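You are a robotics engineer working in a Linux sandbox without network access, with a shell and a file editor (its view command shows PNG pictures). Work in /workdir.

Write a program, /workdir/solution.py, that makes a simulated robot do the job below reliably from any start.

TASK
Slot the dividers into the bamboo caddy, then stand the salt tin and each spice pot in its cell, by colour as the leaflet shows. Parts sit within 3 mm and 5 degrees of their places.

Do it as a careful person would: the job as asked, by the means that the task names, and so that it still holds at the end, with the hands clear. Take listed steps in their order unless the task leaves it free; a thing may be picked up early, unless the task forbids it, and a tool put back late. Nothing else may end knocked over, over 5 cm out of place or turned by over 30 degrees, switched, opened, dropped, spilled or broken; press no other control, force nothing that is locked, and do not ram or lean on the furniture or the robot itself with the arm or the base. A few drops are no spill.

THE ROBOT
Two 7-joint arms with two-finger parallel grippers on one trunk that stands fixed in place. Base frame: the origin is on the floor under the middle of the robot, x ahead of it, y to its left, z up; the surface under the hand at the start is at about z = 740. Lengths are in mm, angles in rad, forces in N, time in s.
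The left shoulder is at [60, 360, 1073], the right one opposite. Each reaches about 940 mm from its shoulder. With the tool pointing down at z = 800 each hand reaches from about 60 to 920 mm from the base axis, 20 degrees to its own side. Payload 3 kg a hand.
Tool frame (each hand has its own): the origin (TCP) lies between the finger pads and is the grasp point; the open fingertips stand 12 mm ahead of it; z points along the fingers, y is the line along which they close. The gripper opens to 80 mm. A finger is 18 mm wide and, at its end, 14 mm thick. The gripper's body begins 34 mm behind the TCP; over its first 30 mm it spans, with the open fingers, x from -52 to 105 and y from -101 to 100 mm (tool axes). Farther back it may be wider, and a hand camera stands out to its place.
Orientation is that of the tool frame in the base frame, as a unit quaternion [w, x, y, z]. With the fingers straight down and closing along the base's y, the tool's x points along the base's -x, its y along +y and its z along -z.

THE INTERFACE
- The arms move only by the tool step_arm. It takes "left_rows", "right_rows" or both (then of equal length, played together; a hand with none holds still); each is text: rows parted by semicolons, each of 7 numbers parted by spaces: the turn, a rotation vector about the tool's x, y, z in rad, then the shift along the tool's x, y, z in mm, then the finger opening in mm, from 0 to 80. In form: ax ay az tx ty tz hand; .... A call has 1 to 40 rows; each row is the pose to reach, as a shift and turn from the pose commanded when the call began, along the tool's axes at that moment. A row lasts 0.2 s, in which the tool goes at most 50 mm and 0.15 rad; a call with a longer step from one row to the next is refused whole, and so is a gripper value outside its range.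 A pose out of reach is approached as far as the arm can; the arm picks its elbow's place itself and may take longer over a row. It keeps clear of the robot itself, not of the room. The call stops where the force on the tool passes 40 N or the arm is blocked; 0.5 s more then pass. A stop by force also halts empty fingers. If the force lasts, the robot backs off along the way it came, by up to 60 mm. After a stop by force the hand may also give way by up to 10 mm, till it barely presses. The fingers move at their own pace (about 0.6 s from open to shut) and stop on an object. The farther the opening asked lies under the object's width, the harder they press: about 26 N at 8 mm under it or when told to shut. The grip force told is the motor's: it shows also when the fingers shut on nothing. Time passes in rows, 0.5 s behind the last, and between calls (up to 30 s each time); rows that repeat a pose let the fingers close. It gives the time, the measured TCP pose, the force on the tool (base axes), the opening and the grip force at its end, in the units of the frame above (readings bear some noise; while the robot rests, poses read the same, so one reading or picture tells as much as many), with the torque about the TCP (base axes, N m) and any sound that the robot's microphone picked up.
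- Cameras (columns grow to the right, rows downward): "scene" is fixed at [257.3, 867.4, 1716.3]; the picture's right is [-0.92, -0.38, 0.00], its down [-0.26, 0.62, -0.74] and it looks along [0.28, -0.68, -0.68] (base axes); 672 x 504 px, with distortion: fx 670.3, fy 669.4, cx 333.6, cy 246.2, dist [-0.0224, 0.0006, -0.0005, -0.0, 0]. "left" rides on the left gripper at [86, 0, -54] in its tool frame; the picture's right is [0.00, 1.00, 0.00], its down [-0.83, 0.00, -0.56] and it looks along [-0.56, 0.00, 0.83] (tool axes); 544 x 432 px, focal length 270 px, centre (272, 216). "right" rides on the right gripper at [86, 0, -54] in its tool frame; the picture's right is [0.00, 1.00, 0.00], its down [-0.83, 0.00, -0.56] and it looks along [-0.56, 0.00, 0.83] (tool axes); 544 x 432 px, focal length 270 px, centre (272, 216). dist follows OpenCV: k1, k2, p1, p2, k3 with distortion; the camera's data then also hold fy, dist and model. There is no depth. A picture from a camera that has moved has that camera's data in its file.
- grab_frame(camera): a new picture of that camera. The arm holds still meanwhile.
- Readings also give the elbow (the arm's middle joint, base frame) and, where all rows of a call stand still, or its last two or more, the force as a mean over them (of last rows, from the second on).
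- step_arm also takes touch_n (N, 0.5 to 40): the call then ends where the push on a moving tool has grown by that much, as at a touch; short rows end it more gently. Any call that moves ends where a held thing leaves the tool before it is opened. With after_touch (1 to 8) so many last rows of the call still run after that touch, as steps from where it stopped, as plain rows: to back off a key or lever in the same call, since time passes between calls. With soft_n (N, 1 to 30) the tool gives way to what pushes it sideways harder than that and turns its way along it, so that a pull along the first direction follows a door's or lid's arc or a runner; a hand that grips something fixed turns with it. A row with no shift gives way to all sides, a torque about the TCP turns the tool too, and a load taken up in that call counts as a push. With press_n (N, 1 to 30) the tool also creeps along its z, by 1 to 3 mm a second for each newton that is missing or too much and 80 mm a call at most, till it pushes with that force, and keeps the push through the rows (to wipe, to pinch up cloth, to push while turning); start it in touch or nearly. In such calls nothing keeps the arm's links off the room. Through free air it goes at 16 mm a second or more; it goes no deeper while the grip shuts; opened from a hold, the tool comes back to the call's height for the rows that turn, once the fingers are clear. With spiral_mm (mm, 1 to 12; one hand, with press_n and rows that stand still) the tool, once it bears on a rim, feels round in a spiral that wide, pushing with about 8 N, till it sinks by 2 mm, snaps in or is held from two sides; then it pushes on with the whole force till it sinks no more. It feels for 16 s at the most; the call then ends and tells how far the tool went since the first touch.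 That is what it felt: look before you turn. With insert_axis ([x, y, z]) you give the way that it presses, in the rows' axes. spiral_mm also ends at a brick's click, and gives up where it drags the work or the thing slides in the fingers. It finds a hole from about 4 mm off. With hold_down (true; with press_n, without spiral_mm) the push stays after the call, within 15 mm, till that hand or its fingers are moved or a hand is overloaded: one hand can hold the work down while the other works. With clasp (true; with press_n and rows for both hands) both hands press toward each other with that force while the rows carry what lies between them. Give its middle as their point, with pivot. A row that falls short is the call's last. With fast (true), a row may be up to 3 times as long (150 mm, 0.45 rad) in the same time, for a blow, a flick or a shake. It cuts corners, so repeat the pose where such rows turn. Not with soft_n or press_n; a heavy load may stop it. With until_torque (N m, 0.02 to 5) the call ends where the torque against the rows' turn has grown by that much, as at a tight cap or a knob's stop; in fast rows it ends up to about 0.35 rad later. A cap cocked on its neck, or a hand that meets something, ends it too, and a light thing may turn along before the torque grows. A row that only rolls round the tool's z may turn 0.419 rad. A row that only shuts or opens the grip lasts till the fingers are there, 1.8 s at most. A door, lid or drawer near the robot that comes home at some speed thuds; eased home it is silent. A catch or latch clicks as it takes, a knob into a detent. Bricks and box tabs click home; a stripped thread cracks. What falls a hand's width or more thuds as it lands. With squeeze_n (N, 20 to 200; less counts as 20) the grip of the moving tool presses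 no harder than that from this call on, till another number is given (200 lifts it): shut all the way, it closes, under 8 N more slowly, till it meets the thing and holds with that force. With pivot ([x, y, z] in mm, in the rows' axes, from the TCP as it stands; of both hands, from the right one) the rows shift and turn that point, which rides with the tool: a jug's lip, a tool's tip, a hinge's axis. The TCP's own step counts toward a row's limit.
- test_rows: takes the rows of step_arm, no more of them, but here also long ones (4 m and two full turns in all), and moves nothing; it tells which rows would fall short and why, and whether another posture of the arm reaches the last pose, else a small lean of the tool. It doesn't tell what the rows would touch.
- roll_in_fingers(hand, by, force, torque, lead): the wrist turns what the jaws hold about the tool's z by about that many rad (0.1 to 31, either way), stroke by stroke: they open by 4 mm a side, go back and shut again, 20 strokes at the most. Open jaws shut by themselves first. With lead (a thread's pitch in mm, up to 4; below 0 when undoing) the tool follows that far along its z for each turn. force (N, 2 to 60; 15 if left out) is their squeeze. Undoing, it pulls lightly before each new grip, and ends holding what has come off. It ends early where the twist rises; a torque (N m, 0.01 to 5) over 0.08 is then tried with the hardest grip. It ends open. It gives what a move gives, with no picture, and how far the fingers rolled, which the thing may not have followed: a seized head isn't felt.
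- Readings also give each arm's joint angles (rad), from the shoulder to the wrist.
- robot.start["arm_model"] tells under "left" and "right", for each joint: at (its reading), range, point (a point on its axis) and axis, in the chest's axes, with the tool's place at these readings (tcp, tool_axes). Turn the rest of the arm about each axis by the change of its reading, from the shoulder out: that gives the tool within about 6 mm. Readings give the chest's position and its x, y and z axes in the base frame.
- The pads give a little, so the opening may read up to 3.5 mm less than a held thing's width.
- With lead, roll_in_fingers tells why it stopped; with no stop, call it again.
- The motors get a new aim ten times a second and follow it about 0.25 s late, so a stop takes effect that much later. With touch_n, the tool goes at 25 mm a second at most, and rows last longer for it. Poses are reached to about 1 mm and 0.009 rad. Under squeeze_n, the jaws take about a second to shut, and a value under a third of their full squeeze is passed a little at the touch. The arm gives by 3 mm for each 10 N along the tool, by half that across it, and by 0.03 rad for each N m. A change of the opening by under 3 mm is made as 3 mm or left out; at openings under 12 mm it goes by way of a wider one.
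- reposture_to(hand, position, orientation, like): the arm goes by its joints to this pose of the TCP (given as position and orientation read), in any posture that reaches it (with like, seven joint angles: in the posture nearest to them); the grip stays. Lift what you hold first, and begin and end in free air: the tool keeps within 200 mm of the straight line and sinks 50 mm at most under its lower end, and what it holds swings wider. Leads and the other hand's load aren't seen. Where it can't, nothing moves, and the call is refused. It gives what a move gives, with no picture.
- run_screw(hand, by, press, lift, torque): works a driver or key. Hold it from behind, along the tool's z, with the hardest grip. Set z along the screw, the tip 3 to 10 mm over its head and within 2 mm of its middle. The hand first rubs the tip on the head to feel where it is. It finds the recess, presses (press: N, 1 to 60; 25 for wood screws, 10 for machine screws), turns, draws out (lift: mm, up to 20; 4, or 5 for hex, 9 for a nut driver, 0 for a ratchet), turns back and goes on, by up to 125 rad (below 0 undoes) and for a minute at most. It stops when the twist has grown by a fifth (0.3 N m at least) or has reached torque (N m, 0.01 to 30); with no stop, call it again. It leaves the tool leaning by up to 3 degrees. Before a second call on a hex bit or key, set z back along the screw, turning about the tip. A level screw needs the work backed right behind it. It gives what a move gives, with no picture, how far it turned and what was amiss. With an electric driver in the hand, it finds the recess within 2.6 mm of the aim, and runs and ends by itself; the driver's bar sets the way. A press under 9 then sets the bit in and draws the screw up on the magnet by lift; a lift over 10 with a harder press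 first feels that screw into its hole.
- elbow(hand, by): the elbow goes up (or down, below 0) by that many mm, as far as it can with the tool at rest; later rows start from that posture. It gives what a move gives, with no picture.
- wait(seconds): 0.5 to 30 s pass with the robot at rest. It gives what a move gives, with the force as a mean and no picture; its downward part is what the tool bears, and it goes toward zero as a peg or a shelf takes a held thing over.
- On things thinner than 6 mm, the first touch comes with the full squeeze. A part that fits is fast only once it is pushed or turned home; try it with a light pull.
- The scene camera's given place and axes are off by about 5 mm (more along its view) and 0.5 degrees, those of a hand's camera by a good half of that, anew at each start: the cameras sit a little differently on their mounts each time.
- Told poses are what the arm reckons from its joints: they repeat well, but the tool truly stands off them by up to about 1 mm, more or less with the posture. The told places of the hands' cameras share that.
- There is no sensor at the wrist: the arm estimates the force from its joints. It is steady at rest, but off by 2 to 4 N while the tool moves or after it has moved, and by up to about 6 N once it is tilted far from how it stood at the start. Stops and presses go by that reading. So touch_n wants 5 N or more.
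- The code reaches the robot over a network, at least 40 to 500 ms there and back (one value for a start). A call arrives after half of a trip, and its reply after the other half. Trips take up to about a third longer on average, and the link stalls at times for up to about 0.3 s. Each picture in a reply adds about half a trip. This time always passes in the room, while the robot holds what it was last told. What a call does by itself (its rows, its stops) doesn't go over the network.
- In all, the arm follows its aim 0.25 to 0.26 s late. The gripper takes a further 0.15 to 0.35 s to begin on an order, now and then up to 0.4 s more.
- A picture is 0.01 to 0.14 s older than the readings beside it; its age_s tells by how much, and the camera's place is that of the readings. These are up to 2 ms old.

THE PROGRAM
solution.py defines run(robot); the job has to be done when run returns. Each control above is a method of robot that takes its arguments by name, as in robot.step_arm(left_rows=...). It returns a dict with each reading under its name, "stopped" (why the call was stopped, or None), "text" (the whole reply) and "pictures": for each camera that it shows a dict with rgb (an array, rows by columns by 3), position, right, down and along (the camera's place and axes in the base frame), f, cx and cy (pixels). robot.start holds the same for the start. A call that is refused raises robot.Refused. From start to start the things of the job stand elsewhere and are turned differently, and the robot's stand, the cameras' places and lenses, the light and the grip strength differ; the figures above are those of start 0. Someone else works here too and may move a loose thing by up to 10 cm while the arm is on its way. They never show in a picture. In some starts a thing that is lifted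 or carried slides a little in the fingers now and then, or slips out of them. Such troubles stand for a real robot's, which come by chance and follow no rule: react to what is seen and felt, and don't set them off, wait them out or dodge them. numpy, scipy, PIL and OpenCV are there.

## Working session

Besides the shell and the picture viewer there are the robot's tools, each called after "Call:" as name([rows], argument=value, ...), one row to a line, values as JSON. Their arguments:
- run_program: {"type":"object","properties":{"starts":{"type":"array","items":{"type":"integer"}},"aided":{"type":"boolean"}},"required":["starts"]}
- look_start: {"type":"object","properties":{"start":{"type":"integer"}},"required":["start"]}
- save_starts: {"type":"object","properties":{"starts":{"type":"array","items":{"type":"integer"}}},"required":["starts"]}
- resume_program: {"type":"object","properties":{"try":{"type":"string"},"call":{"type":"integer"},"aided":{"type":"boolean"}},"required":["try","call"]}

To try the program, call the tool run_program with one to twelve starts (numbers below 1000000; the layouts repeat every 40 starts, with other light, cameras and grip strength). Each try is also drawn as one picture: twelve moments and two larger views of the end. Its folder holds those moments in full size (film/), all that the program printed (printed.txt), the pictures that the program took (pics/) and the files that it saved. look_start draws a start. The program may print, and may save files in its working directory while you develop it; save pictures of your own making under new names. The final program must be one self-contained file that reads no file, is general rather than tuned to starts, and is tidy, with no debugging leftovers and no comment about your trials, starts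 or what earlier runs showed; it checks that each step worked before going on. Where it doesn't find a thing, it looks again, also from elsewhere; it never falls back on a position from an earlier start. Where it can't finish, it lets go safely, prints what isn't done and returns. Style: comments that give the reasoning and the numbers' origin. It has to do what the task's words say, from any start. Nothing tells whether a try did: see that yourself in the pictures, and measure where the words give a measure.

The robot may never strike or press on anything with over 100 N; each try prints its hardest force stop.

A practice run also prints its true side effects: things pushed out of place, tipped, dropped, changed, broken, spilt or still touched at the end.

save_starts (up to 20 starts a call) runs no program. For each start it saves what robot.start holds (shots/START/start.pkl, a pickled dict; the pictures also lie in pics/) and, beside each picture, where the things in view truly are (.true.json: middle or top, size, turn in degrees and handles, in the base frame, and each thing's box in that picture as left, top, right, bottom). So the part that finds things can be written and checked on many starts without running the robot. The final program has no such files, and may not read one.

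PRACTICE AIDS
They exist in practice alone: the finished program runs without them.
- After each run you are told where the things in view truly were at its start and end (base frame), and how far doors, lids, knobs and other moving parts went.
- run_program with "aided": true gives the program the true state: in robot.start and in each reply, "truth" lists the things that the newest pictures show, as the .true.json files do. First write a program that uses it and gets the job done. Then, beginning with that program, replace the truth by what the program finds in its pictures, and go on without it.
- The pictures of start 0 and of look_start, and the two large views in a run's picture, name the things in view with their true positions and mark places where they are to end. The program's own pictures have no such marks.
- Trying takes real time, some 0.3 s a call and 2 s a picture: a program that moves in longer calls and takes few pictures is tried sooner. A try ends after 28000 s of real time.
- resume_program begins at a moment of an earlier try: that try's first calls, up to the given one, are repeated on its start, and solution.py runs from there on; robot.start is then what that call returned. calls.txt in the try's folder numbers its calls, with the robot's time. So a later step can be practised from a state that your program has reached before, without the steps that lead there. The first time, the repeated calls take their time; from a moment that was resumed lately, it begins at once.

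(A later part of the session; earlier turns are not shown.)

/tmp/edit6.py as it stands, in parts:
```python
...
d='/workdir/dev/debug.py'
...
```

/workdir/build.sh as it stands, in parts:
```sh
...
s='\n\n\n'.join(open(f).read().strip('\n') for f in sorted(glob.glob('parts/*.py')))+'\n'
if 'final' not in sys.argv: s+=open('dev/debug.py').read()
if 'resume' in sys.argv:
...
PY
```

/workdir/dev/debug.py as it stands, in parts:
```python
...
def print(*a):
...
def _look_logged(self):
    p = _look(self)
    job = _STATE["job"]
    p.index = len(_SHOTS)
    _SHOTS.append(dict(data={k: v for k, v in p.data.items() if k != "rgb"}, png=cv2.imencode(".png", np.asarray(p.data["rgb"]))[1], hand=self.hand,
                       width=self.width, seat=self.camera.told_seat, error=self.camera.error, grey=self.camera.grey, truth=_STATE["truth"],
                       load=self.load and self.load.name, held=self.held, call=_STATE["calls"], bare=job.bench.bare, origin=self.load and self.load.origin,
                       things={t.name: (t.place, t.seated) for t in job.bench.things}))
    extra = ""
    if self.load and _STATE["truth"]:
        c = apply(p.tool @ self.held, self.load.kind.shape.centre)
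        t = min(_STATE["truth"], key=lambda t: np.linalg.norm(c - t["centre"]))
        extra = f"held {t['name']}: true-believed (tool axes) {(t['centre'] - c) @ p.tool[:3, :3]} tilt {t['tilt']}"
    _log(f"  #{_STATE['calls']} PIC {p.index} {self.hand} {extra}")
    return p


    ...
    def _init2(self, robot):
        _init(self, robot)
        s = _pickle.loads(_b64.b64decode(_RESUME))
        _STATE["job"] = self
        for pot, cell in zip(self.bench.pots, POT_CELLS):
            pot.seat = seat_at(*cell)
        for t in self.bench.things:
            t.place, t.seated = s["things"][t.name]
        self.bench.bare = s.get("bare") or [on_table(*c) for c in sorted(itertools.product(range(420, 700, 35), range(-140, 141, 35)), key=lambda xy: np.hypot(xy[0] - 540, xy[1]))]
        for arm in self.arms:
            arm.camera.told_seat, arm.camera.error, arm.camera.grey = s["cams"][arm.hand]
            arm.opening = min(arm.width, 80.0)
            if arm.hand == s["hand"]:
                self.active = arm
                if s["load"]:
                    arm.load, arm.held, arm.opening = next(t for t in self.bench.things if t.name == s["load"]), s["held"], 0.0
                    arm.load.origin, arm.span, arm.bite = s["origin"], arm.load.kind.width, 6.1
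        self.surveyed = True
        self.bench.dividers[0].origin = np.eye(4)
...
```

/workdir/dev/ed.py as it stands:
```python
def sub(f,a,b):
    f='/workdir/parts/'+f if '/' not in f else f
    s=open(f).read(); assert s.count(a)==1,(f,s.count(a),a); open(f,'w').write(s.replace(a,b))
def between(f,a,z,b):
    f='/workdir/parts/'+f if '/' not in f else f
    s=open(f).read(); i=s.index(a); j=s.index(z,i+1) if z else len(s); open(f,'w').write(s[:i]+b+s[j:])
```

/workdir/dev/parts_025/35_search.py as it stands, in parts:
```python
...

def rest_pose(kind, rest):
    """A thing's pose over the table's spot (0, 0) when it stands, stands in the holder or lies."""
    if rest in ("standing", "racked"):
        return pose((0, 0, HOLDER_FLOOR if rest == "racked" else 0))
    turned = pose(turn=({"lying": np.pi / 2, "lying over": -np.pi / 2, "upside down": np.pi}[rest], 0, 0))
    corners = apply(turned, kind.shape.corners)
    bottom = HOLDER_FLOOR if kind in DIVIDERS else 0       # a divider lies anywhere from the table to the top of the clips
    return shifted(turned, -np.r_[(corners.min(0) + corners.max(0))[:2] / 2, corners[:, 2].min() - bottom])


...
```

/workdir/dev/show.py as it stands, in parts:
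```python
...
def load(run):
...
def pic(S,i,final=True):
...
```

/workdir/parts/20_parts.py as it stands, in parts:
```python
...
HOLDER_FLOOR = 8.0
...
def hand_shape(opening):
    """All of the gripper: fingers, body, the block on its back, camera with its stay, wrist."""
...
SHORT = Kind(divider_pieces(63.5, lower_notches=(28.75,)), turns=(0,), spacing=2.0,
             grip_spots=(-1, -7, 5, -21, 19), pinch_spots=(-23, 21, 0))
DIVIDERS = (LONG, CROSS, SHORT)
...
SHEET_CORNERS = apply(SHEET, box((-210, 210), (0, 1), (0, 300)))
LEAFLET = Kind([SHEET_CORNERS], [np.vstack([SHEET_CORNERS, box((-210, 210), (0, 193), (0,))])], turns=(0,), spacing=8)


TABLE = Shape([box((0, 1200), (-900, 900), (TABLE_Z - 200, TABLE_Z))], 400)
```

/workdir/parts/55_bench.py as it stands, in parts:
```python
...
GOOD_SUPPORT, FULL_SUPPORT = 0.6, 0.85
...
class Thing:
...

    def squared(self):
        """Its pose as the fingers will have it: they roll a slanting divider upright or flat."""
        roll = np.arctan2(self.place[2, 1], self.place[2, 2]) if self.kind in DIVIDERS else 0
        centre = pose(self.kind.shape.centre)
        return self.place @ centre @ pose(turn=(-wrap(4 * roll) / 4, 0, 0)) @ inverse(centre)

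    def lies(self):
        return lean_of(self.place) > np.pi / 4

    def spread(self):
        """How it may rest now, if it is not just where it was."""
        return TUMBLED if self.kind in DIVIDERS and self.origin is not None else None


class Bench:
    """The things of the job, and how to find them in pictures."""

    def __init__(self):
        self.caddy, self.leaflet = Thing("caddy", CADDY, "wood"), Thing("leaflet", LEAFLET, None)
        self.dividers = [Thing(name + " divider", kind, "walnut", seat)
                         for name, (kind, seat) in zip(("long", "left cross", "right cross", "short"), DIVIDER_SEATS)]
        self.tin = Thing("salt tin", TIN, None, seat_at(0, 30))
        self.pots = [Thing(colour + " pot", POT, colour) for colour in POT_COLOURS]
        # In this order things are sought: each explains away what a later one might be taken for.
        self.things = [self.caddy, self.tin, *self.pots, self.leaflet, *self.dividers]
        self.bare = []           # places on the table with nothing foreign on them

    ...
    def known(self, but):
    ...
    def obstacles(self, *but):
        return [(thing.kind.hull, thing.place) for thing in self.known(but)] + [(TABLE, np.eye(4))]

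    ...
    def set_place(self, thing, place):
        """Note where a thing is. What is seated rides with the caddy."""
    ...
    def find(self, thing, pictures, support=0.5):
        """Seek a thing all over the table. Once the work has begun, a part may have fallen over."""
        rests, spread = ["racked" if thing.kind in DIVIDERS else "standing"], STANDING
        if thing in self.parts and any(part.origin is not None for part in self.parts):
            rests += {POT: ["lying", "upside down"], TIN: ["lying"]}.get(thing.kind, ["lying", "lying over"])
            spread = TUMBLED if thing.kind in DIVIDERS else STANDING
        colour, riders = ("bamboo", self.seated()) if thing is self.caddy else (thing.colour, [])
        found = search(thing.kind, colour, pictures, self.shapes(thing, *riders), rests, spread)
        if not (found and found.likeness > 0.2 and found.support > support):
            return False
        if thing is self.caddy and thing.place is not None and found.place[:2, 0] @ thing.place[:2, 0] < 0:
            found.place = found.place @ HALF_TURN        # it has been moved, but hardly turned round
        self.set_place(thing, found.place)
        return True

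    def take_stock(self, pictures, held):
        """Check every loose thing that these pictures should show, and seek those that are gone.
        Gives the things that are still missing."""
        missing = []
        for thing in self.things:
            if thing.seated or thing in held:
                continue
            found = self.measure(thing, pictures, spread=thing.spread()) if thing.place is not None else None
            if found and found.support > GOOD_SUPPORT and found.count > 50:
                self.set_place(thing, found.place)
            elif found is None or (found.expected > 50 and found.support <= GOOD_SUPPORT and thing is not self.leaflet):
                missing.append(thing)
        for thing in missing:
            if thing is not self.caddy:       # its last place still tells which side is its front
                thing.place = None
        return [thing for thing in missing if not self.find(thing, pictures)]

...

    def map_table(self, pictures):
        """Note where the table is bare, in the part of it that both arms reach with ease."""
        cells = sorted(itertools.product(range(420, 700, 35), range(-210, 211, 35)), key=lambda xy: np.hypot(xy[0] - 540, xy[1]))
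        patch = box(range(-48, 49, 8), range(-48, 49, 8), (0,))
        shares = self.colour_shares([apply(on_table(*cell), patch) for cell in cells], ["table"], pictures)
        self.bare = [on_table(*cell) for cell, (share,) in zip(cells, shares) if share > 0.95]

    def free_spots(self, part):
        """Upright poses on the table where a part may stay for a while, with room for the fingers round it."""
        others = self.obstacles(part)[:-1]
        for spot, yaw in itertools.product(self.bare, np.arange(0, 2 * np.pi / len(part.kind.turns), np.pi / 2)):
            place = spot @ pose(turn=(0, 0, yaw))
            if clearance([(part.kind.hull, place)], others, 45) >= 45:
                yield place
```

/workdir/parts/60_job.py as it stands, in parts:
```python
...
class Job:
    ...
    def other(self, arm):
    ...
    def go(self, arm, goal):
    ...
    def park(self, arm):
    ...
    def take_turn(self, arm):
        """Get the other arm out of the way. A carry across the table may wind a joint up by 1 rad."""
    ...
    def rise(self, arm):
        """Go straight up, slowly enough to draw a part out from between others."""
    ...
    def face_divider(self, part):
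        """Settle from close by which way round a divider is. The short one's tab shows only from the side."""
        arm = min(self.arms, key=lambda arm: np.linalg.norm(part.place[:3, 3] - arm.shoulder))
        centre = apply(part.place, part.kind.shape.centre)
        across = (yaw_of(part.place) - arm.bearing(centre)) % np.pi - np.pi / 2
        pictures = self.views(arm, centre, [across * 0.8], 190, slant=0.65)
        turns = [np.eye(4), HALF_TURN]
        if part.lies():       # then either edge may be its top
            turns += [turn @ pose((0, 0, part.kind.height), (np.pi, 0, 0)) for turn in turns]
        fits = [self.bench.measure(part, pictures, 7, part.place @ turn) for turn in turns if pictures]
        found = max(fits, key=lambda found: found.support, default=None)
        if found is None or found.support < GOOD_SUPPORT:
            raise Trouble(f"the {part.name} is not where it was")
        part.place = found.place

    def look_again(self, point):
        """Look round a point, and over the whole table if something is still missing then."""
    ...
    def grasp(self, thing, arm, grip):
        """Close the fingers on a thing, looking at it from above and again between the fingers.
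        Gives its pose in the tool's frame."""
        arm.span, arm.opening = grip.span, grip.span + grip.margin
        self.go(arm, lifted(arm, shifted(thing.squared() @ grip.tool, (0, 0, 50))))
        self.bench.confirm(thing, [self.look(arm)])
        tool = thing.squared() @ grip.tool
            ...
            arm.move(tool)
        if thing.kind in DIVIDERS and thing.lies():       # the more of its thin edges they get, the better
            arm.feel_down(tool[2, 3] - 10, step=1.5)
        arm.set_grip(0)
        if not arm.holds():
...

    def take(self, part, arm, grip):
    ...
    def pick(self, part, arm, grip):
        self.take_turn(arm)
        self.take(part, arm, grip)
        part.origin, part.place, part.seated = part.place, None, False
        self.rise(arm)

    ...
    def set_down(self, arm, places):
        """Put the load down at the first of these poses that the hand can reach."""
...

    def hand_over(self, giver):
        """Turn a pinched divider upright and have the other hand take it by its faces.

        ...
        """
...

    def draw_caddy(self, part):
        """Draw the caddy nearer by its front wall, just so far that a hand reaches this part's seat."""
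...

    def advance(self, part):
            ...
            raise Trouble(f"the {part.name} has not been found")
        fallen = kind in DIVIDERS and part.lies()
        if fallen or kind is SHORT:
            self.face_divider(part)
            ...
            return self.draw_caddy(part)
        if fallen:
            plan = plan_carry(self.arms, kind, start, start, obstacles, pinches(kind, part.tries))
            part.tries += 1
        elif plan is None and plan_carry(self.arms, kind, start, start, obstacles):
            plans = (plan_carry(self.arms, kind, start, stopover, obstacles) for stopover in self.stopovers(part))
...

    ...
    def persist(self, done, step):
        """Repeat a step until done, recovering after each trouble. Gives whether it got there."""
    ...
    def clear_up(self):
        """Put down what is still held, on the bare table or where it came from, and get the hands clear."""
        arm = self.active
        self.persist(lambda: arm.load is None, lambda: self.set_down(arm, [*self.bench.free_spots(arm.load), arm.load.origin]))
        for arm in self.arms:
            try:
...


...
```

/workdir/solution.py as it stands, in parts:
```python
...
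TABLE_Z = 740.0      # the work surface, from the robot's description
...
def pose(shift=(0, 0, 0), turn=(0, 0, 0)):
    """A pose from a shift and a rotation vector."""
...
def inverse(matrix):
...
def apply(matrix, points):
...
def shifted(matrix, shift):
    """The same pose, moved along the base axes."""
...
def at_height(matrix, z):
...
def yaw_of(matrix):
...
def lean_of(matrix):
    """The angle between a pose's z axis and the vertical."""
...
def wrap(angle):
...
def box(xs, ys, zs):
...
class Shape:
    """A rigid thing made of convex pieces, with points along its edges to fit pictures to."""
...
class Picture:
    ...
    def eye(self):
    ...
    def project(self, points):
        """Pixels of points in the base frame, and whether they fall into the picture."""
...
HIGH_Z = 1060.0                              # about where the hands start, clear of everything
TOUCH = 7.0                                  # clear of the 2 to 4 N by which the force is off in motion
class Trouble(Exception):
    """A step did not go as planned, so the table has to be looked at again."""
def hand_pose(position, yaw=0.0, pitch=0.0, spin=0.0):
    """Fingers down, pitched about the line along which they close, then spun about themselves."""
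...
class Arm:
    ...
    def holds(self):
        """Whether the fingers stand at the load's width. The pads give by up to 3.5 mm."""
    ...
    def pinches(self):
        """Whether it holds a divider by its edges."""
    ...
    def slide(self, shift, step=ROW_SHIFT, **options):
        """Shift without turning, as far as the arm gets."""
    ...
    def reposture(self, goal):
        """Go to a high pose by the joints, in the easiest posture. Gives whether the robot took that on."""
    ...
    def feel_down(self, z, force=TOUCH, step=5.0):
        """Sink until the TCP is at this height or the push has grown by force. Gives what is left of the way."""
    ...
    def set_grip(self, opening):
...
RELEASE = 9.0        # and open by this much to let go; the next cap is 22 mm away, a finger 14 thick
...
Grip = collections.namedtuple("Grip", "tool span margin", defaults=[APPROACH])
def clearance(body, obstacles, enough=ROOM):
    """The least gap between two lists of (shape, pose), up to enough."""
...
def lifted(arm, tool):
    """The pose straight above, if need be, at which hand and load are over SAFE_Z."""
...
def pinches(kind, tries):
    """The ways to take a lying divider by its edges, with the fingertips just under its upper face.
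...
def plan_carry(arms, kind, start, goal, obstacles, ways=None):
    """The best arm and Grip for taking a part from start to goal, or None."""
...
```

View /workdir/pics/m.png

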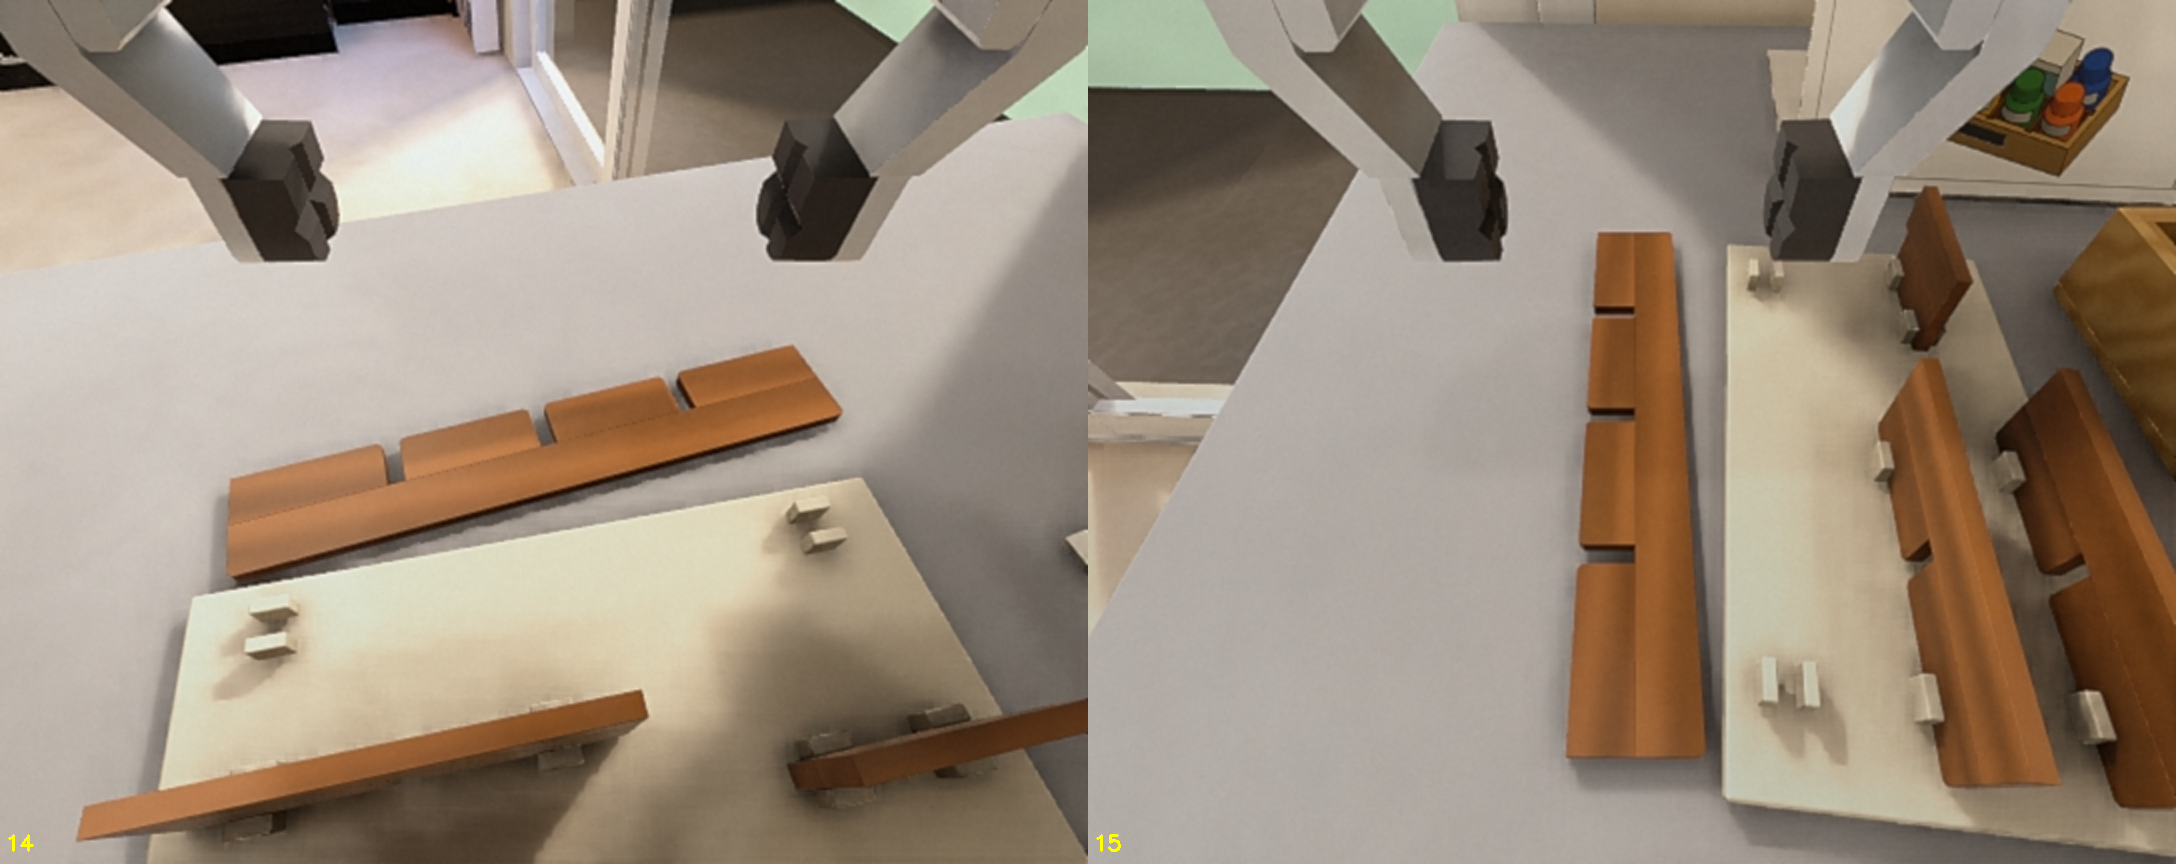

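```bash
cd /workdir && python - <<'EOF'
exec(open('dev/ed.py').read())
sub('20_parts.py','''turns=(0,), spacing=8)


TABLE =''','''turns=(0,), spacing=8)

HOLDER = Shape([box((-120, 120), (-62, 62), (0, HOLDER_FLOOR))], 8)       # its plate, without the small clips
TABLE =''')
between('55_bench.py','    def squared(self)','    def spread(self)','''    def lies(self):
        return self.kind in DIVIDERS and lean_of(self.place) > np.pi / 4

    def slant(self):
        """How far a divider is rolled about its length from upright or flat."""
        return wrap(4 * np.arctan2(self.place[2, 1], self.place[2, 2])) / 4 if self.kind in DIVIDERS else 0.0

    def squared(self):
        """Its pose as the fingers are to take it: without slant, and if it lies, as low as its lower edge."""
        centre = pose(self.kind.shape.centre)
        sink = self.kind.height / 2 * abs(np.sin(self.slant())) if self.lies() else 0
        return shifted(self.place @ centre @ pose(turn=(-self.slant(), 0, 0)) @ inverse(centre), (0, 0, -sink))

''')
sub('55_bench.py','''        self.bare = []           # places''','''        self.holder = []         # its (shape, pose), once that is known
        self.bare = []           # places''')
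sub('55_bench.py','''for thing in self.known(but)] + [(TABLE, np.eye(4))]''','''for thing in self.known(but)] + self.holder + [(TABLE, np.eye(4))]''')
sub('55_bench.py','''            if found and found.support > GOOD_SUPPORT and found.count > 50:
                self.set_place(thing, found.place)
''','''            if found and found.support > GOOD_SUPPORT and found.count > 50:
                if any(picture.project(apply(found.place, thing.kind.shape.centre))[1] for picture in pictures):
                    self.set_place(thing, found.place)       # one end alone would not tell how it is turned
''')
between('55_bench.py','    def map_table','        cells =','''    def map_table(self, pictures):
        """Note where the holder is, and where the table is bare in the part that the arms reach with ease."""
        long, *others = (divider.place for divider in self.dividers)
        if long is not None:      # the plate's middle lies 45 mm from the long divider, toward the others
            side = np.sign(sum(apply(inverse(long), place[:3, 3])[1] for place in others if place is not None))
            self.holder = [(HOLDER, at_height(long, TABLE_Z) @ pose((0, 45 * side, 0)))]
''')
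between('55_bench.py','    def free_spots',None,'''    def free_spots(self, part, rests=("standing",)):
        """Poses on the table where a part may stay for a while, with room for the fingers round it."""
        others = self.obstacles(part)[:-1]
        for spot, yaw, rest in itertools.product(self.bare, np.arange(0, 2 * np.pi / len(part.kind.turns), np.pi / 2), rests):
            place = spot @ pose(turn=(0, 0, yaw)) @ rest_pose(part.kind, rest)
            if clearance([(part.kind.hull, place)], others, 45) >= 45:
                yield place

    def way_out(self, part):
        """The shortest shift that leaves room for a finger all round a lying divider, or None."""
        place, hull = part.squared(), part.kind.hull
        others = self.obstacles(part)[:-1]
        if apply(place, hull.centre)[2] > TABLE_Z + HOLDER_FLOOR and self.holder:       # the plate is under it, not beside it
            others.pop()
        least = [min(clearance([(hull, place)], [other]), 4) - 1 for other in others]
        for distance, angle in itertools.product(range(20, 201, 20), yaw_of(place) + np.arange(8) * np.pi / 4):
            shift = distance * np.array([np.cos(angle), np.sin(angle), 0])
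            way = [(hull, shifted(place, part * shift)) for part in np.linspace(0, 1, distance // 10 + 1)]
            if clearance(way[-1:], others, 26) >= 26 and all(clearance(way, [other]) >= gap for other, gap in zip(others, least)):
                return shift
        return None
''')
sub('35_search.py','''def rest_pose(''','''LYING = ("lying", "lying over")


def rest_pose(''')
sub('55_bench.py','''.get(thing.kind, ["lying", "lying over"])''','''.get(thing.kind, LYING)''')
sub('60_job.py','''        if thing.kind in DIVIDERS and thing.lies():       # the more of its thin edges they get, the better
            arm.feel_down(tool[2, 3] - 10, step=1.5)
''','''        # The more of a lying divider's thin edges they get, the better; with too little they would ride up on it.
        if thing.lies() and arm.feel_down(tool[2, 3] - 10, step=1.5) > 10.5:
            raise Trouble(f"the fingers do not get down beside the {thing.name}")
''')
sub('60_job.py','''        self.take(part, arm, grip)
        part.origin,''','''        self.take(part, arm, grip)
        self.misses = int(arm.pinches() and abs(part.slant()) > 0.12)       # pinched askew, it is not fit to hand over
        part.origin,''')
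between('60_job.py','    def hand_over','    def draw_caddy','''    def rest_load(self, arm):
        """Put the load down on the bare table, or else where it came from."""
        places = self.bench.free_spots(arm.load, LYING if arm.pinches() else ("standing",))
        self.set_down(arm, itertools.chain(places, [shifted(arm.load.origin, (0, 0, 8 * arm.pinches()))]))

    def hand_over(self, giver):
        """Turn a pinched divider upright and have the other hand take it by its faces.

        That has to be done in the air: turned so, the gripper reaches 100 mm under its fingers.
        Where it fails, the divider is laid on the table, to be pinched better from there.
        """
        part, taker = giver.load, self.other(giver)
        aside = hand_pose((500, 200 * giver.side, HIGH_Z), -0.7 * giver.side)
        for yaw in np.radians((90, 75, 60)) if self.misses == 0 else ():
            # The hand points level across the table, near enough for the other one to lean either way.
            offer = hand_pose((500, -50 * giver.side, 1030), -yaw * giver.side, -np.pi / 2, -np.sign(giver.held[1, 2]) * np.pi / 2)
            hand = [(hand_shape(round(giver.span + RELEASE)), offer @ pose((room, 0, 0))) for room in (-5, 5)]
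            plan = plan_carry([taker], part.kind, offer @ giver.held, offer @ giver.held, hand)
            if plan:
                self.go(giver, aside)
                if giver.reposture(offer):
                    break
        else:
            return self.rest_load(giver)
        self.misses += 1
        try:
            if not giver.holds():
                raise Trouble(f"the {part.name} has slipped from the fingers")
            part.place = giver.tool @ giver.held
            self.take(part, *plan)
            giver.load = None
            giver.set_grip(giver.span + RELEASE)
            giver.slide(-50 * offer[:3, 2], 15)
        finally:
            part.place = None
            taker.slide((0, 0, 60), 15)
            self.park(taker)
            giver.reposture(aside)

    def drag(self, part):
        """Press the fingertips on a divider that lies too close to something, and draw it into the open."""
        start, shift = part.squared(), self.bench.way_out(part)
        presses = [(cost, Grip(grip.tool @ pose((0, 0, -10)), 0, RELEASE)) for cost, grip in pinches(part.kind, 0)]
        plan = shift is not None and plan_carry(self.arms, part.kind, start, shifted(start, shift), self.bench.obstacles(part), presses)
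        if not plan:
            raise Trouble(f"neither hand can take the {part.name}")
        arm, tool = plan[0], start @ plan[1].tool
        self.take_turn(arm)
        arm.opening = RELEASE
        self.go(arm, lifted(arm, tool))
        arm.feel_down(tool[2, 3] + 15)
        arm.feel_down(tool[2, 3] - 12, step=1.5)
        arm.slide(shift, 4, press_n=TOUCH)
        self.rise(arm)
        arm.opening, part.place = 80.0, None
        self.look_again(start[:3, 3] + shift)

''')
sub('60_job.py','''        fallen = kind in DIVIDERS and part.lies()
        if fallen or kind is SHORT:''','''        if part.lies() or kind is SHORT:''')
sub('60_job.py','''        if fallen:
            plan = plan_carry(self.arms, kind, start, start, obstacles, pinches(kind, part.tries))
            part.tries += 1
''','''        if part.lies():
            plan = plan_carry(self.arms, kind, start, start, obstacles, pinches(kind, part.tries))
            if plan is None:
                return self.drag(part)
            part.tries += 1
''')
sub('60_job.py','''        """Put down what is still held, on the bare table or where it came from, and get the hands clear."""
        arm = self.active
        self.persist(lambda: arm.load is None, lambda: self.set_down(arm, [*self.bench.free_spots(arm.load), arm.load.origin]))
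''','''        """Put down what is still held, and get the hands clear."""
        self.persist(lambda: self.active.load is None, lambda: self.rest_load(self.active))
''')
sub('55_bench.py','''shifted(place, part * shift)) for part in np''','''shifted(place, share * shift)) for share in np''')
s=open('dev/debug.py').read().replace('origin=self.load and self.load.origin,','origin=self.load and self.load.origin, holder=[p for _, p in job.bench.holder],').replace('''        for arm in self.arms:
            arm.camera.told_seat''','''        self.bench.holder = [(HOLDER, p) for p in s.get("holder", ())]
        for arm in self.arms:
            arm.camera.told_seat'''); open('dev/debug.py','w').write(s)
EOF
./build.sh final; cat > dev/t17.py <<'EOF'
# free spots for each divider, from the surveys of earlier runs
exec(open('/workdir/solution.py').read())
import pickle,glob,time
st=pickle.load(open('/workdir/shots/1/start.pkl','rb'))
class R: start=st
for r in sorted(glob.glob('/workdir/runs/02[05]_start*')):
    S=pickle.load(open(r+'/shots.pkl','rb')); s=next(x for x in S if x['bare'])
    job=Job(R); b=job.bench
    for t in b.things: t.place=s['things'][t.name][0]
    b.bare=s['bare']
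    long,*others=(d.place for d in b.dividers)
    side=np.sign(sum(apply(inverse(long),p[:3,3])[1] for p in others)); b.holder=[(HOLDER,at_height(long,TABLE_Z)@pose((0,45*side,0)))]
    h=[t for t in s['truth'] if 'holder' in t['name']]
    print(r[-11:],len(b.bare),[len(list(b.free_spots(d,rest))) for d in (b.dividers[0],b.dividers[1]) for rest in (("standing",),("lying",))],len(list(b.free_spots(b.tin))),len(list(b.free_spots(b.pots[0]))),h and (b.holder[0][1][:2,3]-h[0]['centre'][:2]).round())
EOF
python dev/t17.py
```

```text
1803 lines
/020_start0 81 [8, 6, 23, 19] 34 22 [-0. -1.]
020_start10 80 [3, 2, 24, 19] 25 19 [1. 2.]
020_start11 69 [37, 35, 63, 57] 64 38 [1. 0.]
020_start12 93 [8, 4, 21, 14] 43 25 [1. 1.]
020_start13 73 [1, 0, 17, 13] 34 19 [-0.  0.]
020_start14 99 [18, 18, 35, 33] 33 29 [2. 0.]
020_start30 78 [22, 9, 34, 25] 39 23 [ 0. -1.]
020_start38 78 [42, 37, 68, 60] 98 41 [-1.  1.]
/020_start4 73 [0, 0, 6, 2] 25 4 [-1. -1.]
/020_start6 58 [6, 4, 10, 7] 24 12 [ 1. -0.]
/020_start7 74 [3, 1, 9, 5] 26 19 [-1. -0.]
/020_start9 71 [0, 0, 3, 3] 19 12 [-0.  1.]
/025_start1 87 [2, 1, 8, 3] 15 7 [-1.  1.]
025_start15 72 [37, 30, 47, 38] 56 28 [ 0. -0.]
025_start16 95 [14, 12, 28, 22] 36 18 [-1.  1.]
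025_start17 91 [34, 26, 53, 46] 72 35 [ 1. -0.]
025_start18 74 [4, 2, 16, 9] 40 10 [ 1. -0.]
025_start19 87 [2, 2, 7, 5] 28 12 [-0.  1.]
/025_start2 64 [2, 0, 12, 6] 16 9 [0. 1.]
/025_start3 69 [6, 4, 22, 18] 28 17 [-0.  1.]
025_start30 75 [23, 9, 35, 25] 36 22 [ 1. -1.]
025_start32 64 [32, 22, 44, 33] 50 30 [2. 1.]
/025_start5 85 [13, 8, 32, 22] 47 27 [1. 0.]
/025_start8 91 [40, 30, 61, 51] 57 46 [2. 1.]
```

```bash
cd /workdir && python - <<'EOF'
exec(open('dev/ed.py').read())
sub('55_bench.py','range(420, 700, 35), range(-210, 211, 35))','range(385, 700, 35), range(-210, 526, 35))')
sub('55_bench.py','''        others = self.obstacles(part)[:-1]
        for spot, yaw, rest in''','''        others, middles = self.obstacles(part)[:-1], np.array([spot[:2, 3] for spot in self.bare])
        for spot, yaw, rest in''')
sub('55_bench.py','''            if clearance([(part.kind.hull, place)], others, 45) >= 45:
''','''            from_bare = np.abs(apply(place, part.kind.hull.corners)[:, None, :2] - middles).max(2).min(1)
            if from_bare.max() < PATCH and clearance([(part.kind.hull, place)], others, 45) >= 45:
''')
sub('55_bench.py','''box(range(-48, 49, 8), range(-48, 49, 8), (0,))''','''box(range(-PATCH, PATCH + 1, 8), range(-PATCH, PATCH + 1, 8), (0,))''')
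sub('55_bench.py','''0.512
''','''0.512
PATCH = 48           # half the side of the squares in which the table is checked for foreign things
''')
EOF
./build.sh final; cat > dev/t17.py <<'EOF'
exec(open('/workdir/dev/show.py').read().split("if __name__")[0])
import types
st=pickle.load(open('/workdir/shots/1/start.pkl','rb'))
class R: start=st
for r in sorted(glob.glob('/workdir/runs/02[05]_start*'))[3:18]:
    S=pickle.load(open(r+'/shots.pkl','rb')); k=next(i for i,x in enumerate(S) if x['bare']); s=S[k]
    job=Job(R); b=job.bench
    for t in b.things: t.place=s['things'][t.name][0]
    b.map_table([pic(S,i) for i in range(4)])
    f=list(b.free_spots(b.dividers[0],("lying",)))
    print(r[-11:],len(b.bare),[len(list(b.free_spots(d,rest))) for d in (b.dividers[0],b.dividers[1]) for rest in (("standing",),("lying",))],len(list(b.free_spots(b.tin))),len(list(b.free_spots(b.pots[0]))),f and (f[0][:2,3],np.degrees(yaw_of(f[0]))))
EOF
python dev/t17.py
```

```text
1805 lines
020_start12 128 [20, 14, 53, 41] 69 53 (array([365.,   0.]), np.float64(90.0))
020_start13 129 [23, 21, 64, 56] 72 60 (array([365.,   0.]), np.float64(90.0))
020_start14 128 [18, 18, 50, 48] 51 51 (array([490.,  55.]), np.float64(0.0))
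020_start30 100 [17, 6, 48, 34] 44 40 (array([400., 140.]), np.float64(90.0))
020_start38 98 [11, 9, 65, 43] 81 54 (array([435., -35.]), np.float64(90.0))
/020_start4 107 [3, 3, 21, 14] 41 21 (array([365., 210.]), np.float64(90.0))
/020_start6 112 [12, 1, 52, 37] 62 51 (array([365., 280.]), np.float64(90.0))
/020_start7 91 [2, 0, 15, 6] 30 24 []
/020_start9 82 [0, 0, 2, 2] 17 16 []
/025_start1 109 [2, 0, 14, 4] 17 16 []
025_start15 91 [19, 12, 58, 41] 55 44 (array([400.,   0.]), np.float64(90.0))
025_start16 117 [12, 6, 37, 25] 49 30 (array([400., -35.]), np.float64(90.0))
025_start17 103 [16, 13, 42, 35] 57 40 (array([435.,   0.]), np.float64(90.0))
025_start18 101 [10, 8, 33, 23] 51 29 (array([365.,  35.]), np.float64(90.0))
025_start19 107 [10, 2, 25, 12] 34 25 (array([365., 140.]), np.float64(90.0))
```

```bash
cd /workdir && sed -i 's/others, 45) >= 45:/others, 32) >= 32:/' parts/55_bench.py && ./build.sh final && python dev/t17.py | cut -c1-60 && ./build.sh && cat dev/x3.py >> solution.py
```

```text
1805 lines
020_start12 128 [32, 19, 81, 57] 84 70 (array([365.,   0.]),
020_start13 129 [34, 24, 87, 67] 89 76 (array([400.,  35.]),
020_start14 128 [28, 19, 70, 53] 61 54 (array([490.,  55.]),
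020_start30 100 [19, 17, 59, 49] 59 52 (array([400.,   0.]),
020_start38 98 [25, 11, 81, 51] 86 61 (array([560., -15.]), 
/020_start4 107 [10, 4, 37, 24] 58 39 (array([435., 245.]), 
/020_start6 112 [26, 11, 77, 55] 81 60 (array([ 365., -105.]
/020_start7 91 [4, 2, 31, 20] 42 35 (array([365., 140.]), np
/020_start9 82 [1, 0, 15, 2] 22 26 []
/025_start1 109 [3, 2, 20, 10] 30 30 (array([365., -70.]), n
025_start15 91 [23, 12, 68, 53] 71 54 (array([400.,   0.]), 
025_start16 117 [18, 15, 53, 37] 71 43 (array([400.,   0.]),
025_start17 103 [24, 17, 56, 43] 78 48 (array([525., -50.]),
025_start18 101 [21, 12, 50, 37] 64 41 (array([365.,   0.]),
025_start19 107 [13, 10, 37, 22] 41 41 (array([365.,   0.]),
1977 lines
```

Call:
run_program(starts=[19,3,32,9,21,22], aided=true)

```text
start 19: the program ran to its end; ended at 2089 s after 919 calls; force stops 0; side effects: none; picture: runs/028_start19/film.png
truly, at the start (base frame, mm): bamboo caddy middle [719.0, 47.0, 763.0], turned -80.0 degrees; long divider middle [682.0, 344.0, 768.0], turned -10.0 degrees; cross divider middle [625.0, 308.0, 768.0], turned -10.0 degrees; cross divider middle [617.0, 264.0, 768.0], turned -10.0 degrees; short divider middle [752.0, 263.0, 768.0], turned -10.0 degrees; paprika pot middle [566.0, -260.0, 783.0], turned -49.0 degrees; turmeric pot middle [734.0, -156.0, 783.0], turned 83.0 degrees; oregano pot middle [834.0, -265.0, 783.0], turned -155.0 degrees; cumin pot middle [474.0, -41.0, 783.0], turned -18.0 degrees; pepper pot middle [582.0, -159.0, 783.0], turned -100.0 degrees; juniper pot middle [467.0, -136.0, 783.0], turned 61.0 degrees; sea salt tin middle [545.0, 70.0, 781.0], turned -74.0 degrees; pulp strainer middle [595.0, -430.0, 755.0], turned -90.0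 degrees; divider holder middle [674.0, 299.0, 749.0], turned -100.0 degrees; spouted juice bowl middle [716.0, -521.0, 762.0], turned -102.0 degrees; drip dish middle [555.0, -575.0, 749.0], turned -90.0 degrees
truly, at the end (base frame, mm): bamboo caddy middle [719.0, 47.0, 763.0], turned -80.0 degrees; long divider middle [719.0, 47.0, 766.0], turned -80.0 degrees; cross divider middle [385.0, 0.0, 743.0], turned -90.0 degrees; cross divider middle [617.0, 263.0, 768.0], turned -10.0 degrees; short divider middle [752.0, 262.0, 768.0], turned -10.0 degrees; paprika pot middle [566.0, -260.0, 783.0], turned -49.0 degrees; turmeric pot middle [734.0, -156.0, 783.0], turned 83.0 degrees; oregano pot middle [834.0, -265.0, 783.0], turned -155.0 degrees; cumin pot middle [474.0, -41.0, 783.0], turned -18.0 degrees; pepper pot middle [582.0, -159.0, 783.0], turned -100.0 degrees; juniper pot middle [467.0, -136.0, 783.0], turned 61.0 degrees; sea salt tin middle [545.0, 70.0, 781.0], turned -74.0 degrees; pulp strainer middle [595.0, -430.0, 755.0], turned -90.0 degrees; drip dish middle [555.0, -575.0, 749.0], turned -90.0 degrees
Trying again: DROP long divider.
Trying again: the long divider is not where it was.
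Trying again: the long divider is not where it was.
Trying again: DROP left cross divider.
Not done. Not in the caddy: left cross divider, right cross divider, short divider, salt tin, black pot, blue pot, red pot, yellow pot, green pot, orange pot
[919 calls, 217 pictures, robot 2089.1 s, real 3658 s]

start 3: the program ran to its end; ended at 1676 s after 830 calls; force stops 0; side effects: none; picture: runs/028_start3/film.png
truly, at the start (base frame, mm): bamboo caddy middle [664.0, 116.0, 763.0], turned -88.0 degrees; long divider middle [626.0, 397.0, 768.0], turned -4.0 degrees; cross divider middle [573.0, 356.0, 768.0], turned -4.0 degrees; cross divider middle [570.0, 311.0, 768.0], turned -4.0 degrees; short divider middle [705.0, 324.0, 768.0], turned -4.0 degrees; paprika pot middle [610.0, -186.0, 783.0], turned -66.0 degrees; turmeric pot middle [744.0, -122.0, 783.0], turned 2.0 degrees; oregano pot middle [799.0, -219.0, 783.0], turned 20.0 degrees; cumin pot middle [536.0, 1.0, 783.0], turned -103.0 degrees; pepper pot middle [627.0, -98.0, 783.0], turned -129.0 degrees; juniper pot middle [384.0, -2.0, 783.0], turned -106.0 degrees; sea salt tin middle [537.0, 171.0, 781.0], turned -108.0 degrees; divider holder middle [623.0, 352.0, 749.0], turned -94.0 degrees; pulp strainer middle [595.0, -330.0, 755.0], turned -90.0 degrees; spouted juice bowl middle [716.0, -421.0, 762.0], turned -102.0 degrees; leaflet middle [892.0, 154.0, 873.0], turned -92.0 degrees
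truly, at the end (base frame, mm): bamboo caddy middle [664.0, 116.0, 763.0], turned -88.0 degrees; long divider middle [680.0, 478.0, 743.0], turned -27.0 degrees; cross divider middle [573.0, 356.0, 768.0], turned -4.0 degrees; cross divider middle [570.0, 311.0, 768.0], turned -4.0 degrees; short divider middle [705.0, 326.0, 768.0], turned -4.0 degrees; paprika pot middle [610.0, -186.0, 783.0], turned -66.0 degrees; turmeric pot middle [744.0, -122.0, 783.0], turned 2.0 degrees; oregano pot middle [799.0, -219.0, 783.0], turned 20.0 degrees; cumin pot middle [536.0, 1.0, 783.0], turned -103.0 degrees; pepper pot middle [627.0, -98.0, 783.0], turned -129.0 degrees; juniper pot middle [384.0, -2.0, 783.0], turned -106.0 degrees; sea salt tin middle [537.0, 171.0, 781.0], turned -108.0 degrees; drip dish middle [555.0, -475.0, 749.0], turned -90.0 degrees; pulp strainer middle [595.0, -330.0, 755.0], turned -90.0 degrees; divider holder middle [623.0, 353.0, 749.0], turned -94.0 degrees
Trying again: DROP long divider.
Trying again: the long divider is not where it was.
Not done. Not in the caddy: long divider, left cross divider, right cross divider, short divider, salt tin, black pot, blue pot, red pot, yellow pot, green pot, orange pot
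[830 calls, 189 pictures, robot 1676.2 s, real 2997 s]

start 32: the program ran to its end; ended at 1113 s after 527 calls; force stops 0; side effects: none; picture: runs/028_start32/film.png
truly, at the start (base frame, mm): bamboo caddy middle [811.0, 19.0, 763.0], turned -86.0 degrees; long divider middle [767.0, 321.0, 768.0], turned -2.0 degrees; cross divider middle [716.0, 277.0, 768.0], turned -2.0 degrees; cross divider middle [715.0, 232.0, 768.0], turned -2.0 degrees; short divider middle [849.0, 251.0, 768.0], turned -2.0 degrees; paprika pot middle [628.0, -317.0, 783.0], turned 5.0 degrees; turmeric pot middle [840.0, -170.0, 783.0], turned -20.0 degrees; oregano pot middle [816.0, -359.0, 783.0], turned -79.0 degrees; cumin pot middle [539.0, 19.0, 783.0], turned 156.0 degrees; pepper pot middle [730.0, -201.0, 783.0], turned -88.0 degrees; juniper pot middle [611.0, -183.0, 783.0], turned -178.0 degrees; sea salt tin middle [606.0, 113.0, 781.0], turned -165.0 degrees; divider holder middle [766.0, 276.0, 749.0], turned -92.0 degrees; pulp strainer middle [695.0, -430.0, 755.0], turned -90.0 degrees; drip dish middle [655.0, -575.0, 749.0], turned -90.0 degrees
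truly, at the end (base frame, mm): bamboo caddy middle [811.0, 19.0, 763.0], turned -87.0 degrees; long divider middle [811.0, 19.0, 766.0], turned -87.0 degrees; cross divider middle [815.0, -40.0, 766.0], turned 3.0 degrees; cross divider middle [808.0, 79.0, 766.0], turned -177.0 degrees; short divider middle [859.0, 288.0, 751.0], turned -4.0 degrees; paprika pot middle [628.0, -317.0, 783.0], turned 5.0 degrees; turmeric pot middle [840.0, -170.0, 783.0], turned -20.0 degrees; oregano pot middle [816.0, -359.0, 783.0], turned -79.0 degrees; cumin pot middle [539.0, 19.0, 783.0], turned 156.0 degrees; pepper pot middle [730.0, -201.0, 783.0], turned -88.0 degrees; juniper pot middle [611.0, -183.0, 783.0], turned -178.0 degrees; sea salt tin middle [606.0, 113.0, 781.0], turned -165.0 degrees
Trying again: DROP long divider.
Trying again: DROP left cross divider.
Trying again: DROP right cross divider.
Trying again: the grip on the right cross divider is wrong.
Trying again: the grip on the right cross divider is wrong.
Trying again: something is in the way of the right cross divider.
Trying again: something is in the way of the right cross divider.
Trying again: the right cross divider is not where it was.
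Trying again: DROP short divider.
Trying again: something is in the way of the short divider.
Trying again: something is in the way of the short divider.
Trying again: something is in the way of the short divider.
Trying again: something is in the way of the short divider.
Trying again: something is in the way of the short divider.
Trying again: something is in the way of the short divider.
Trying again: something is in the way of the short divider.
Trying again: something is in the way of the short divider.
Trying again: something is in the way of the short divider.
Not done. Not in the caddy: short divider, salt tin, black pot, blue pot, red pot, yellow pot, green pot, orange pot
[527 calls, 147 pictures, robot 1112.4 s, real 2096 s]

start 9: the program ran to its end; ended at 654 s after 266 calls; force stops 0; side effects: sc rail on the floor; sc cross0 on the floor; sc cross1 on the floor; sc half on the floor; sc holder on the floor; picture: runs/028_start9/film.png
truly, at the start (base frame, mm): bamboo caddy middle [654.0, 39.0, 763.0], turned -83.0 degrees; long divider middle [643.0, 345.0, 768.0], turned 16.0 degrees; cross divider middle [607.0, 288.0, 768.0], turned 16.0 degrees; cross divider middle [619.0, 245.0, 768.0], turned 16.0 degrees; short divider middle [741.0, 303.0, 768.0], turned 16.0 degrees; paprika pot middle [631.0, -292.0, 783.0], turned -74.0 degrees; turmeric pot middle [764.0, -191.0, 783.0], turned -130.0 degrees; oregano pot middle [713.0, -291.0, 783.0], turned -131.0 degrees; cumin pot middle [525.0, -61.0, 783.0], turned 112.0 degrees; pepper pot middle [621.0, -149.0, 783.0], turned 102.0 degrees; juniper pot middle [384.0, -188.0, 783.0], turned -124.0 degrees; sea salt tin middle [468.0, 133.0, 781.0], turned 55.0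 degrees; divider holder middle [655.0, 301.0, 749.0], turned -74.0 degrees; pulp strainer middle [595.0, -430.0, 755.0], turned -90.0 degrees
truly, at the end (base frame, mm): bamboo caddy middle [654.0, 39.0, 763.0], turned -83.0 degrees; long divider middle [489.0, 1130.0, 3.0], turned 104.0 degrees; cross divider middle [628.0, 1067.0, 3.0], turned -92.0 degrees; cross divider middle [935.0, 1372.0, 3.0], turned 73.0 degrees; paprika pot middle [631.0, -292.0, 783.0], turned -74.0 degrees; turmeric pot middle [764.0, -191.0, 783.0], turned -130.0 degrees; oregano pot middle [713.0, -291.0, 783.0], turned -131.0 degrees; cumin pot middle [525.0, -61.0, 783.0], turned 112.0 degrees; pepper pot middle [621.0, -149.0, 783.0], turned 102.0 degrees; juniper pot middle [384.0, -188.0, 783.0], turned -124.0 degrees; sea salt tin middle [468.0, 133.0, 781.0], turned 55.0 degrees; pulp strainer middle [595.0, -430.0, 755.0], turned -90.0 degrees; drip dish middle [555.0, -575.0, 749.0], turned -90.0 degrees
Trying again: DROP long divider.
Trying again: the long divider has not been found.
Trying again: the long divider has not been found.
Trying again: the long divider has not been found.
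Trying again: the long divider has not been found.
Trying again: the long divider has not been found.
Trying again: the long divider has not been found.
Trying again: the long divider has not been found.
Trying again: the long divider has not been found.
Not done. Not in the caddy: long divider, left cross divider, right cross divider, short divider, salt tin, black pot, blue pot, red pot, yellow pot, green pot, orange pot
[266 calls, 86 pictures, robot 654.2 s, real 1140 s]

start 21: the program ran to its end; ended at 1759 s after 830 calls; force stops 0; side effects: none; picture: runs/028_start21/film.png
truly, at the start (base frame, mm): bamboo caddy middle [806.0, 56.0, 763.0], turned -75.0 degrees; long divider middle [700.0, 387.0, 768.0], turned 26.0 degrees; cross divider middle [674.0, 325.0, 768.0], turned 26.0 degrees; cross divider middle [694.0, 284.0, 768.0], turned 26.0 degrees; short divider middle [804.0, 363.0, 768.0], turned 26.0 degrees; paprika pot middle [696.0, -221.0, 783.0], turned -47.0 degrees; turmeric pot middle [836.0, -162.0, 783.0], turned -178.0 degrees; oregano pot middle [775.0, -235.0, 783.0], turned -3.0 degrees; cumin pot middle [593.0, -11.0, 783.0], turned 15.0 degrees; pepper pot middle [746.0, -134.0, 783.0], turned -82.0 degrees; juniper pot middle [544.0, -180.0, 783.0], turned -89.0 degrees; sea salt tin middle [595.0, 163.0, 781.0], turned 9.0 degrees; pulp strainer middle [695.0, -380.0, 755.0], turned -90.0 degrees; divider holder middle [719.0, 347.0, 749.0], turned -64.0 degrees; drip dish middle [655.0, -525.0, 749.0], turned -90.0 degrees; spouted juice bowl middle [816.0, -471.0, 762.0], turned -102.0 degrees
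truly, at the end (base frame, mm): bamboo caddy middle [806.0, 56.0, 763.0], turned -75.0 degrees; long divider middle [422.0, -70.0, 743.0], turned 90.0 degrees; cross divider middle [675.0, 325.0, 768.0], turned 26.0 degrees; cross divider middle [694.0, 284.0, 768.0], turned 26.0 degrees; short divider middle [804.0, 363.0, 768.0], turned 26.0 degrees; paprika pot middle [696.0, -221.0, 783.0], turned -47.0 degrees; turmeric pot middle [836.0, -162.0, 783.0], turned -178.0 degrees; oregano pot middle [775.0, -235.0, 783.0], turned -3.0 degrees; cumin pot middle [593.0, -11.0, 783.0], turned 15.0 degrees; pepper pot middle [746.0, -134.0, 783.0], turned -82.0 degrees; juniper pot middle [544.0, -180.0, 783.0], turned -89.0 degrees; sea salt tin middle [595.0, 163.0, 781.0], turned 9.0 degrees; drip dish middle [655.0, -525.0, 749.0], turned -90.0 degrees
Trying again: DROP long divider.
Trying again: the long divider is not where it was.
Not done. Not in the caddy: long divider, left cross divider, right cross divider, short divider, salt tin, black pot, blue pot, red pot, yellow pot, green pot, orange pot
[830 calls, 177 pictures, robot 1758.8 s, real 3057 s]

start 22: the program ran to its end; ended at 1612 s after 868 calls; force stops 1, the hardest at 40 N; side effects: none; picture: runs/028_start22/film.png
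truly, at the start (base frame, mm): bamboo caddy middle [714.0, 78.0, 763.0], turned -97.0 degrees; long divider middle [668.0, 348.0, 768.0], turned 2.0 degrees; cross divider middle [619.0, 302.0, 768.0], turned 2.0 degrees; cross divider middle [620.0, 257.0, 768.0], turned 2.0 degrees; short divider middle [753.0, 284.0, 768.0], turned 2.0 degrees; paprika pot middle [675.0, -279.0, 783.0], turned -170.0 degrees; turmeric pot middle [775.0, -145.0, 783.0], turned -122.0 degrees; oregano pot middle [783.0, -263.0, 783.0], turned 151.0 degrees; cumin pot middle [454.0, 19.0, 783.0], turned 155.0 degrees; pepper pot middle [693.0, -122.0, 783.0], turned -100.0 degrees; juniper pot middle [550.0, -105.0, 783.0], turned 106.0 degrees; sea salt tin middle [480.0, 126.0, 781.0], turned -21.0 degrees; divider holder middle [669.0, 303.0, 749.0], turned -88.0 degrees; pulp strainer middle [595.0, -380.0, 755.0], turned -90.0 degrees
truly, at the end (base frame, mm): bamboo caddy middle [714.0, 78.0, 763.0], turned -97.0 degrees; long divider middle [490.0, -210.0, 743.0], turned -180.0 degrees; cross divider middle [619.0, 302.0, 768.0], turned 2.0 degrees; cross divider middle [620.0, 257.0, 768.0], turned 2.0 degrees; short divider middle [753.0, 283.0, 768.0], turned 2.0 degrees; paprika pot middle [675.0, -279.0, 783.0], turned -170.0 degrees; turmeric pot middle [775.0, -145.0, 783.0], turned -122.0 degrees; oregano pot middle [783.0, -263.0, 783.0], turned 151.0 degrees; cumin pot middle [454.0, 19.0, 783.0], turned 155.0 degrees; pepper pot middle [693.0, -122.0, 783.0], turned -100.0 degrees; juniper pot middle [550.0, -105.0, 783.0], turned 106.0 degrees; sea salt tin middle [480.0, 126.0, 781.0], turned -21.0 degrees; drip dish middle [555.0, -525.0, 749.0], turned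 -90.0 degrees; pulp strainer middle [595.0, -380.0, 755.0], turned -90.0 degrees
Trying again: DROP long divider.
Not done. Not in the caddy: long divider, left cross divider, right cross divider, short divider, salt tin, black pot, blue pot, red pot, yellow pot, green pot, orange pot
[868 calls, 196 pictures, robot 1612.1 s, real 2965 s]
```

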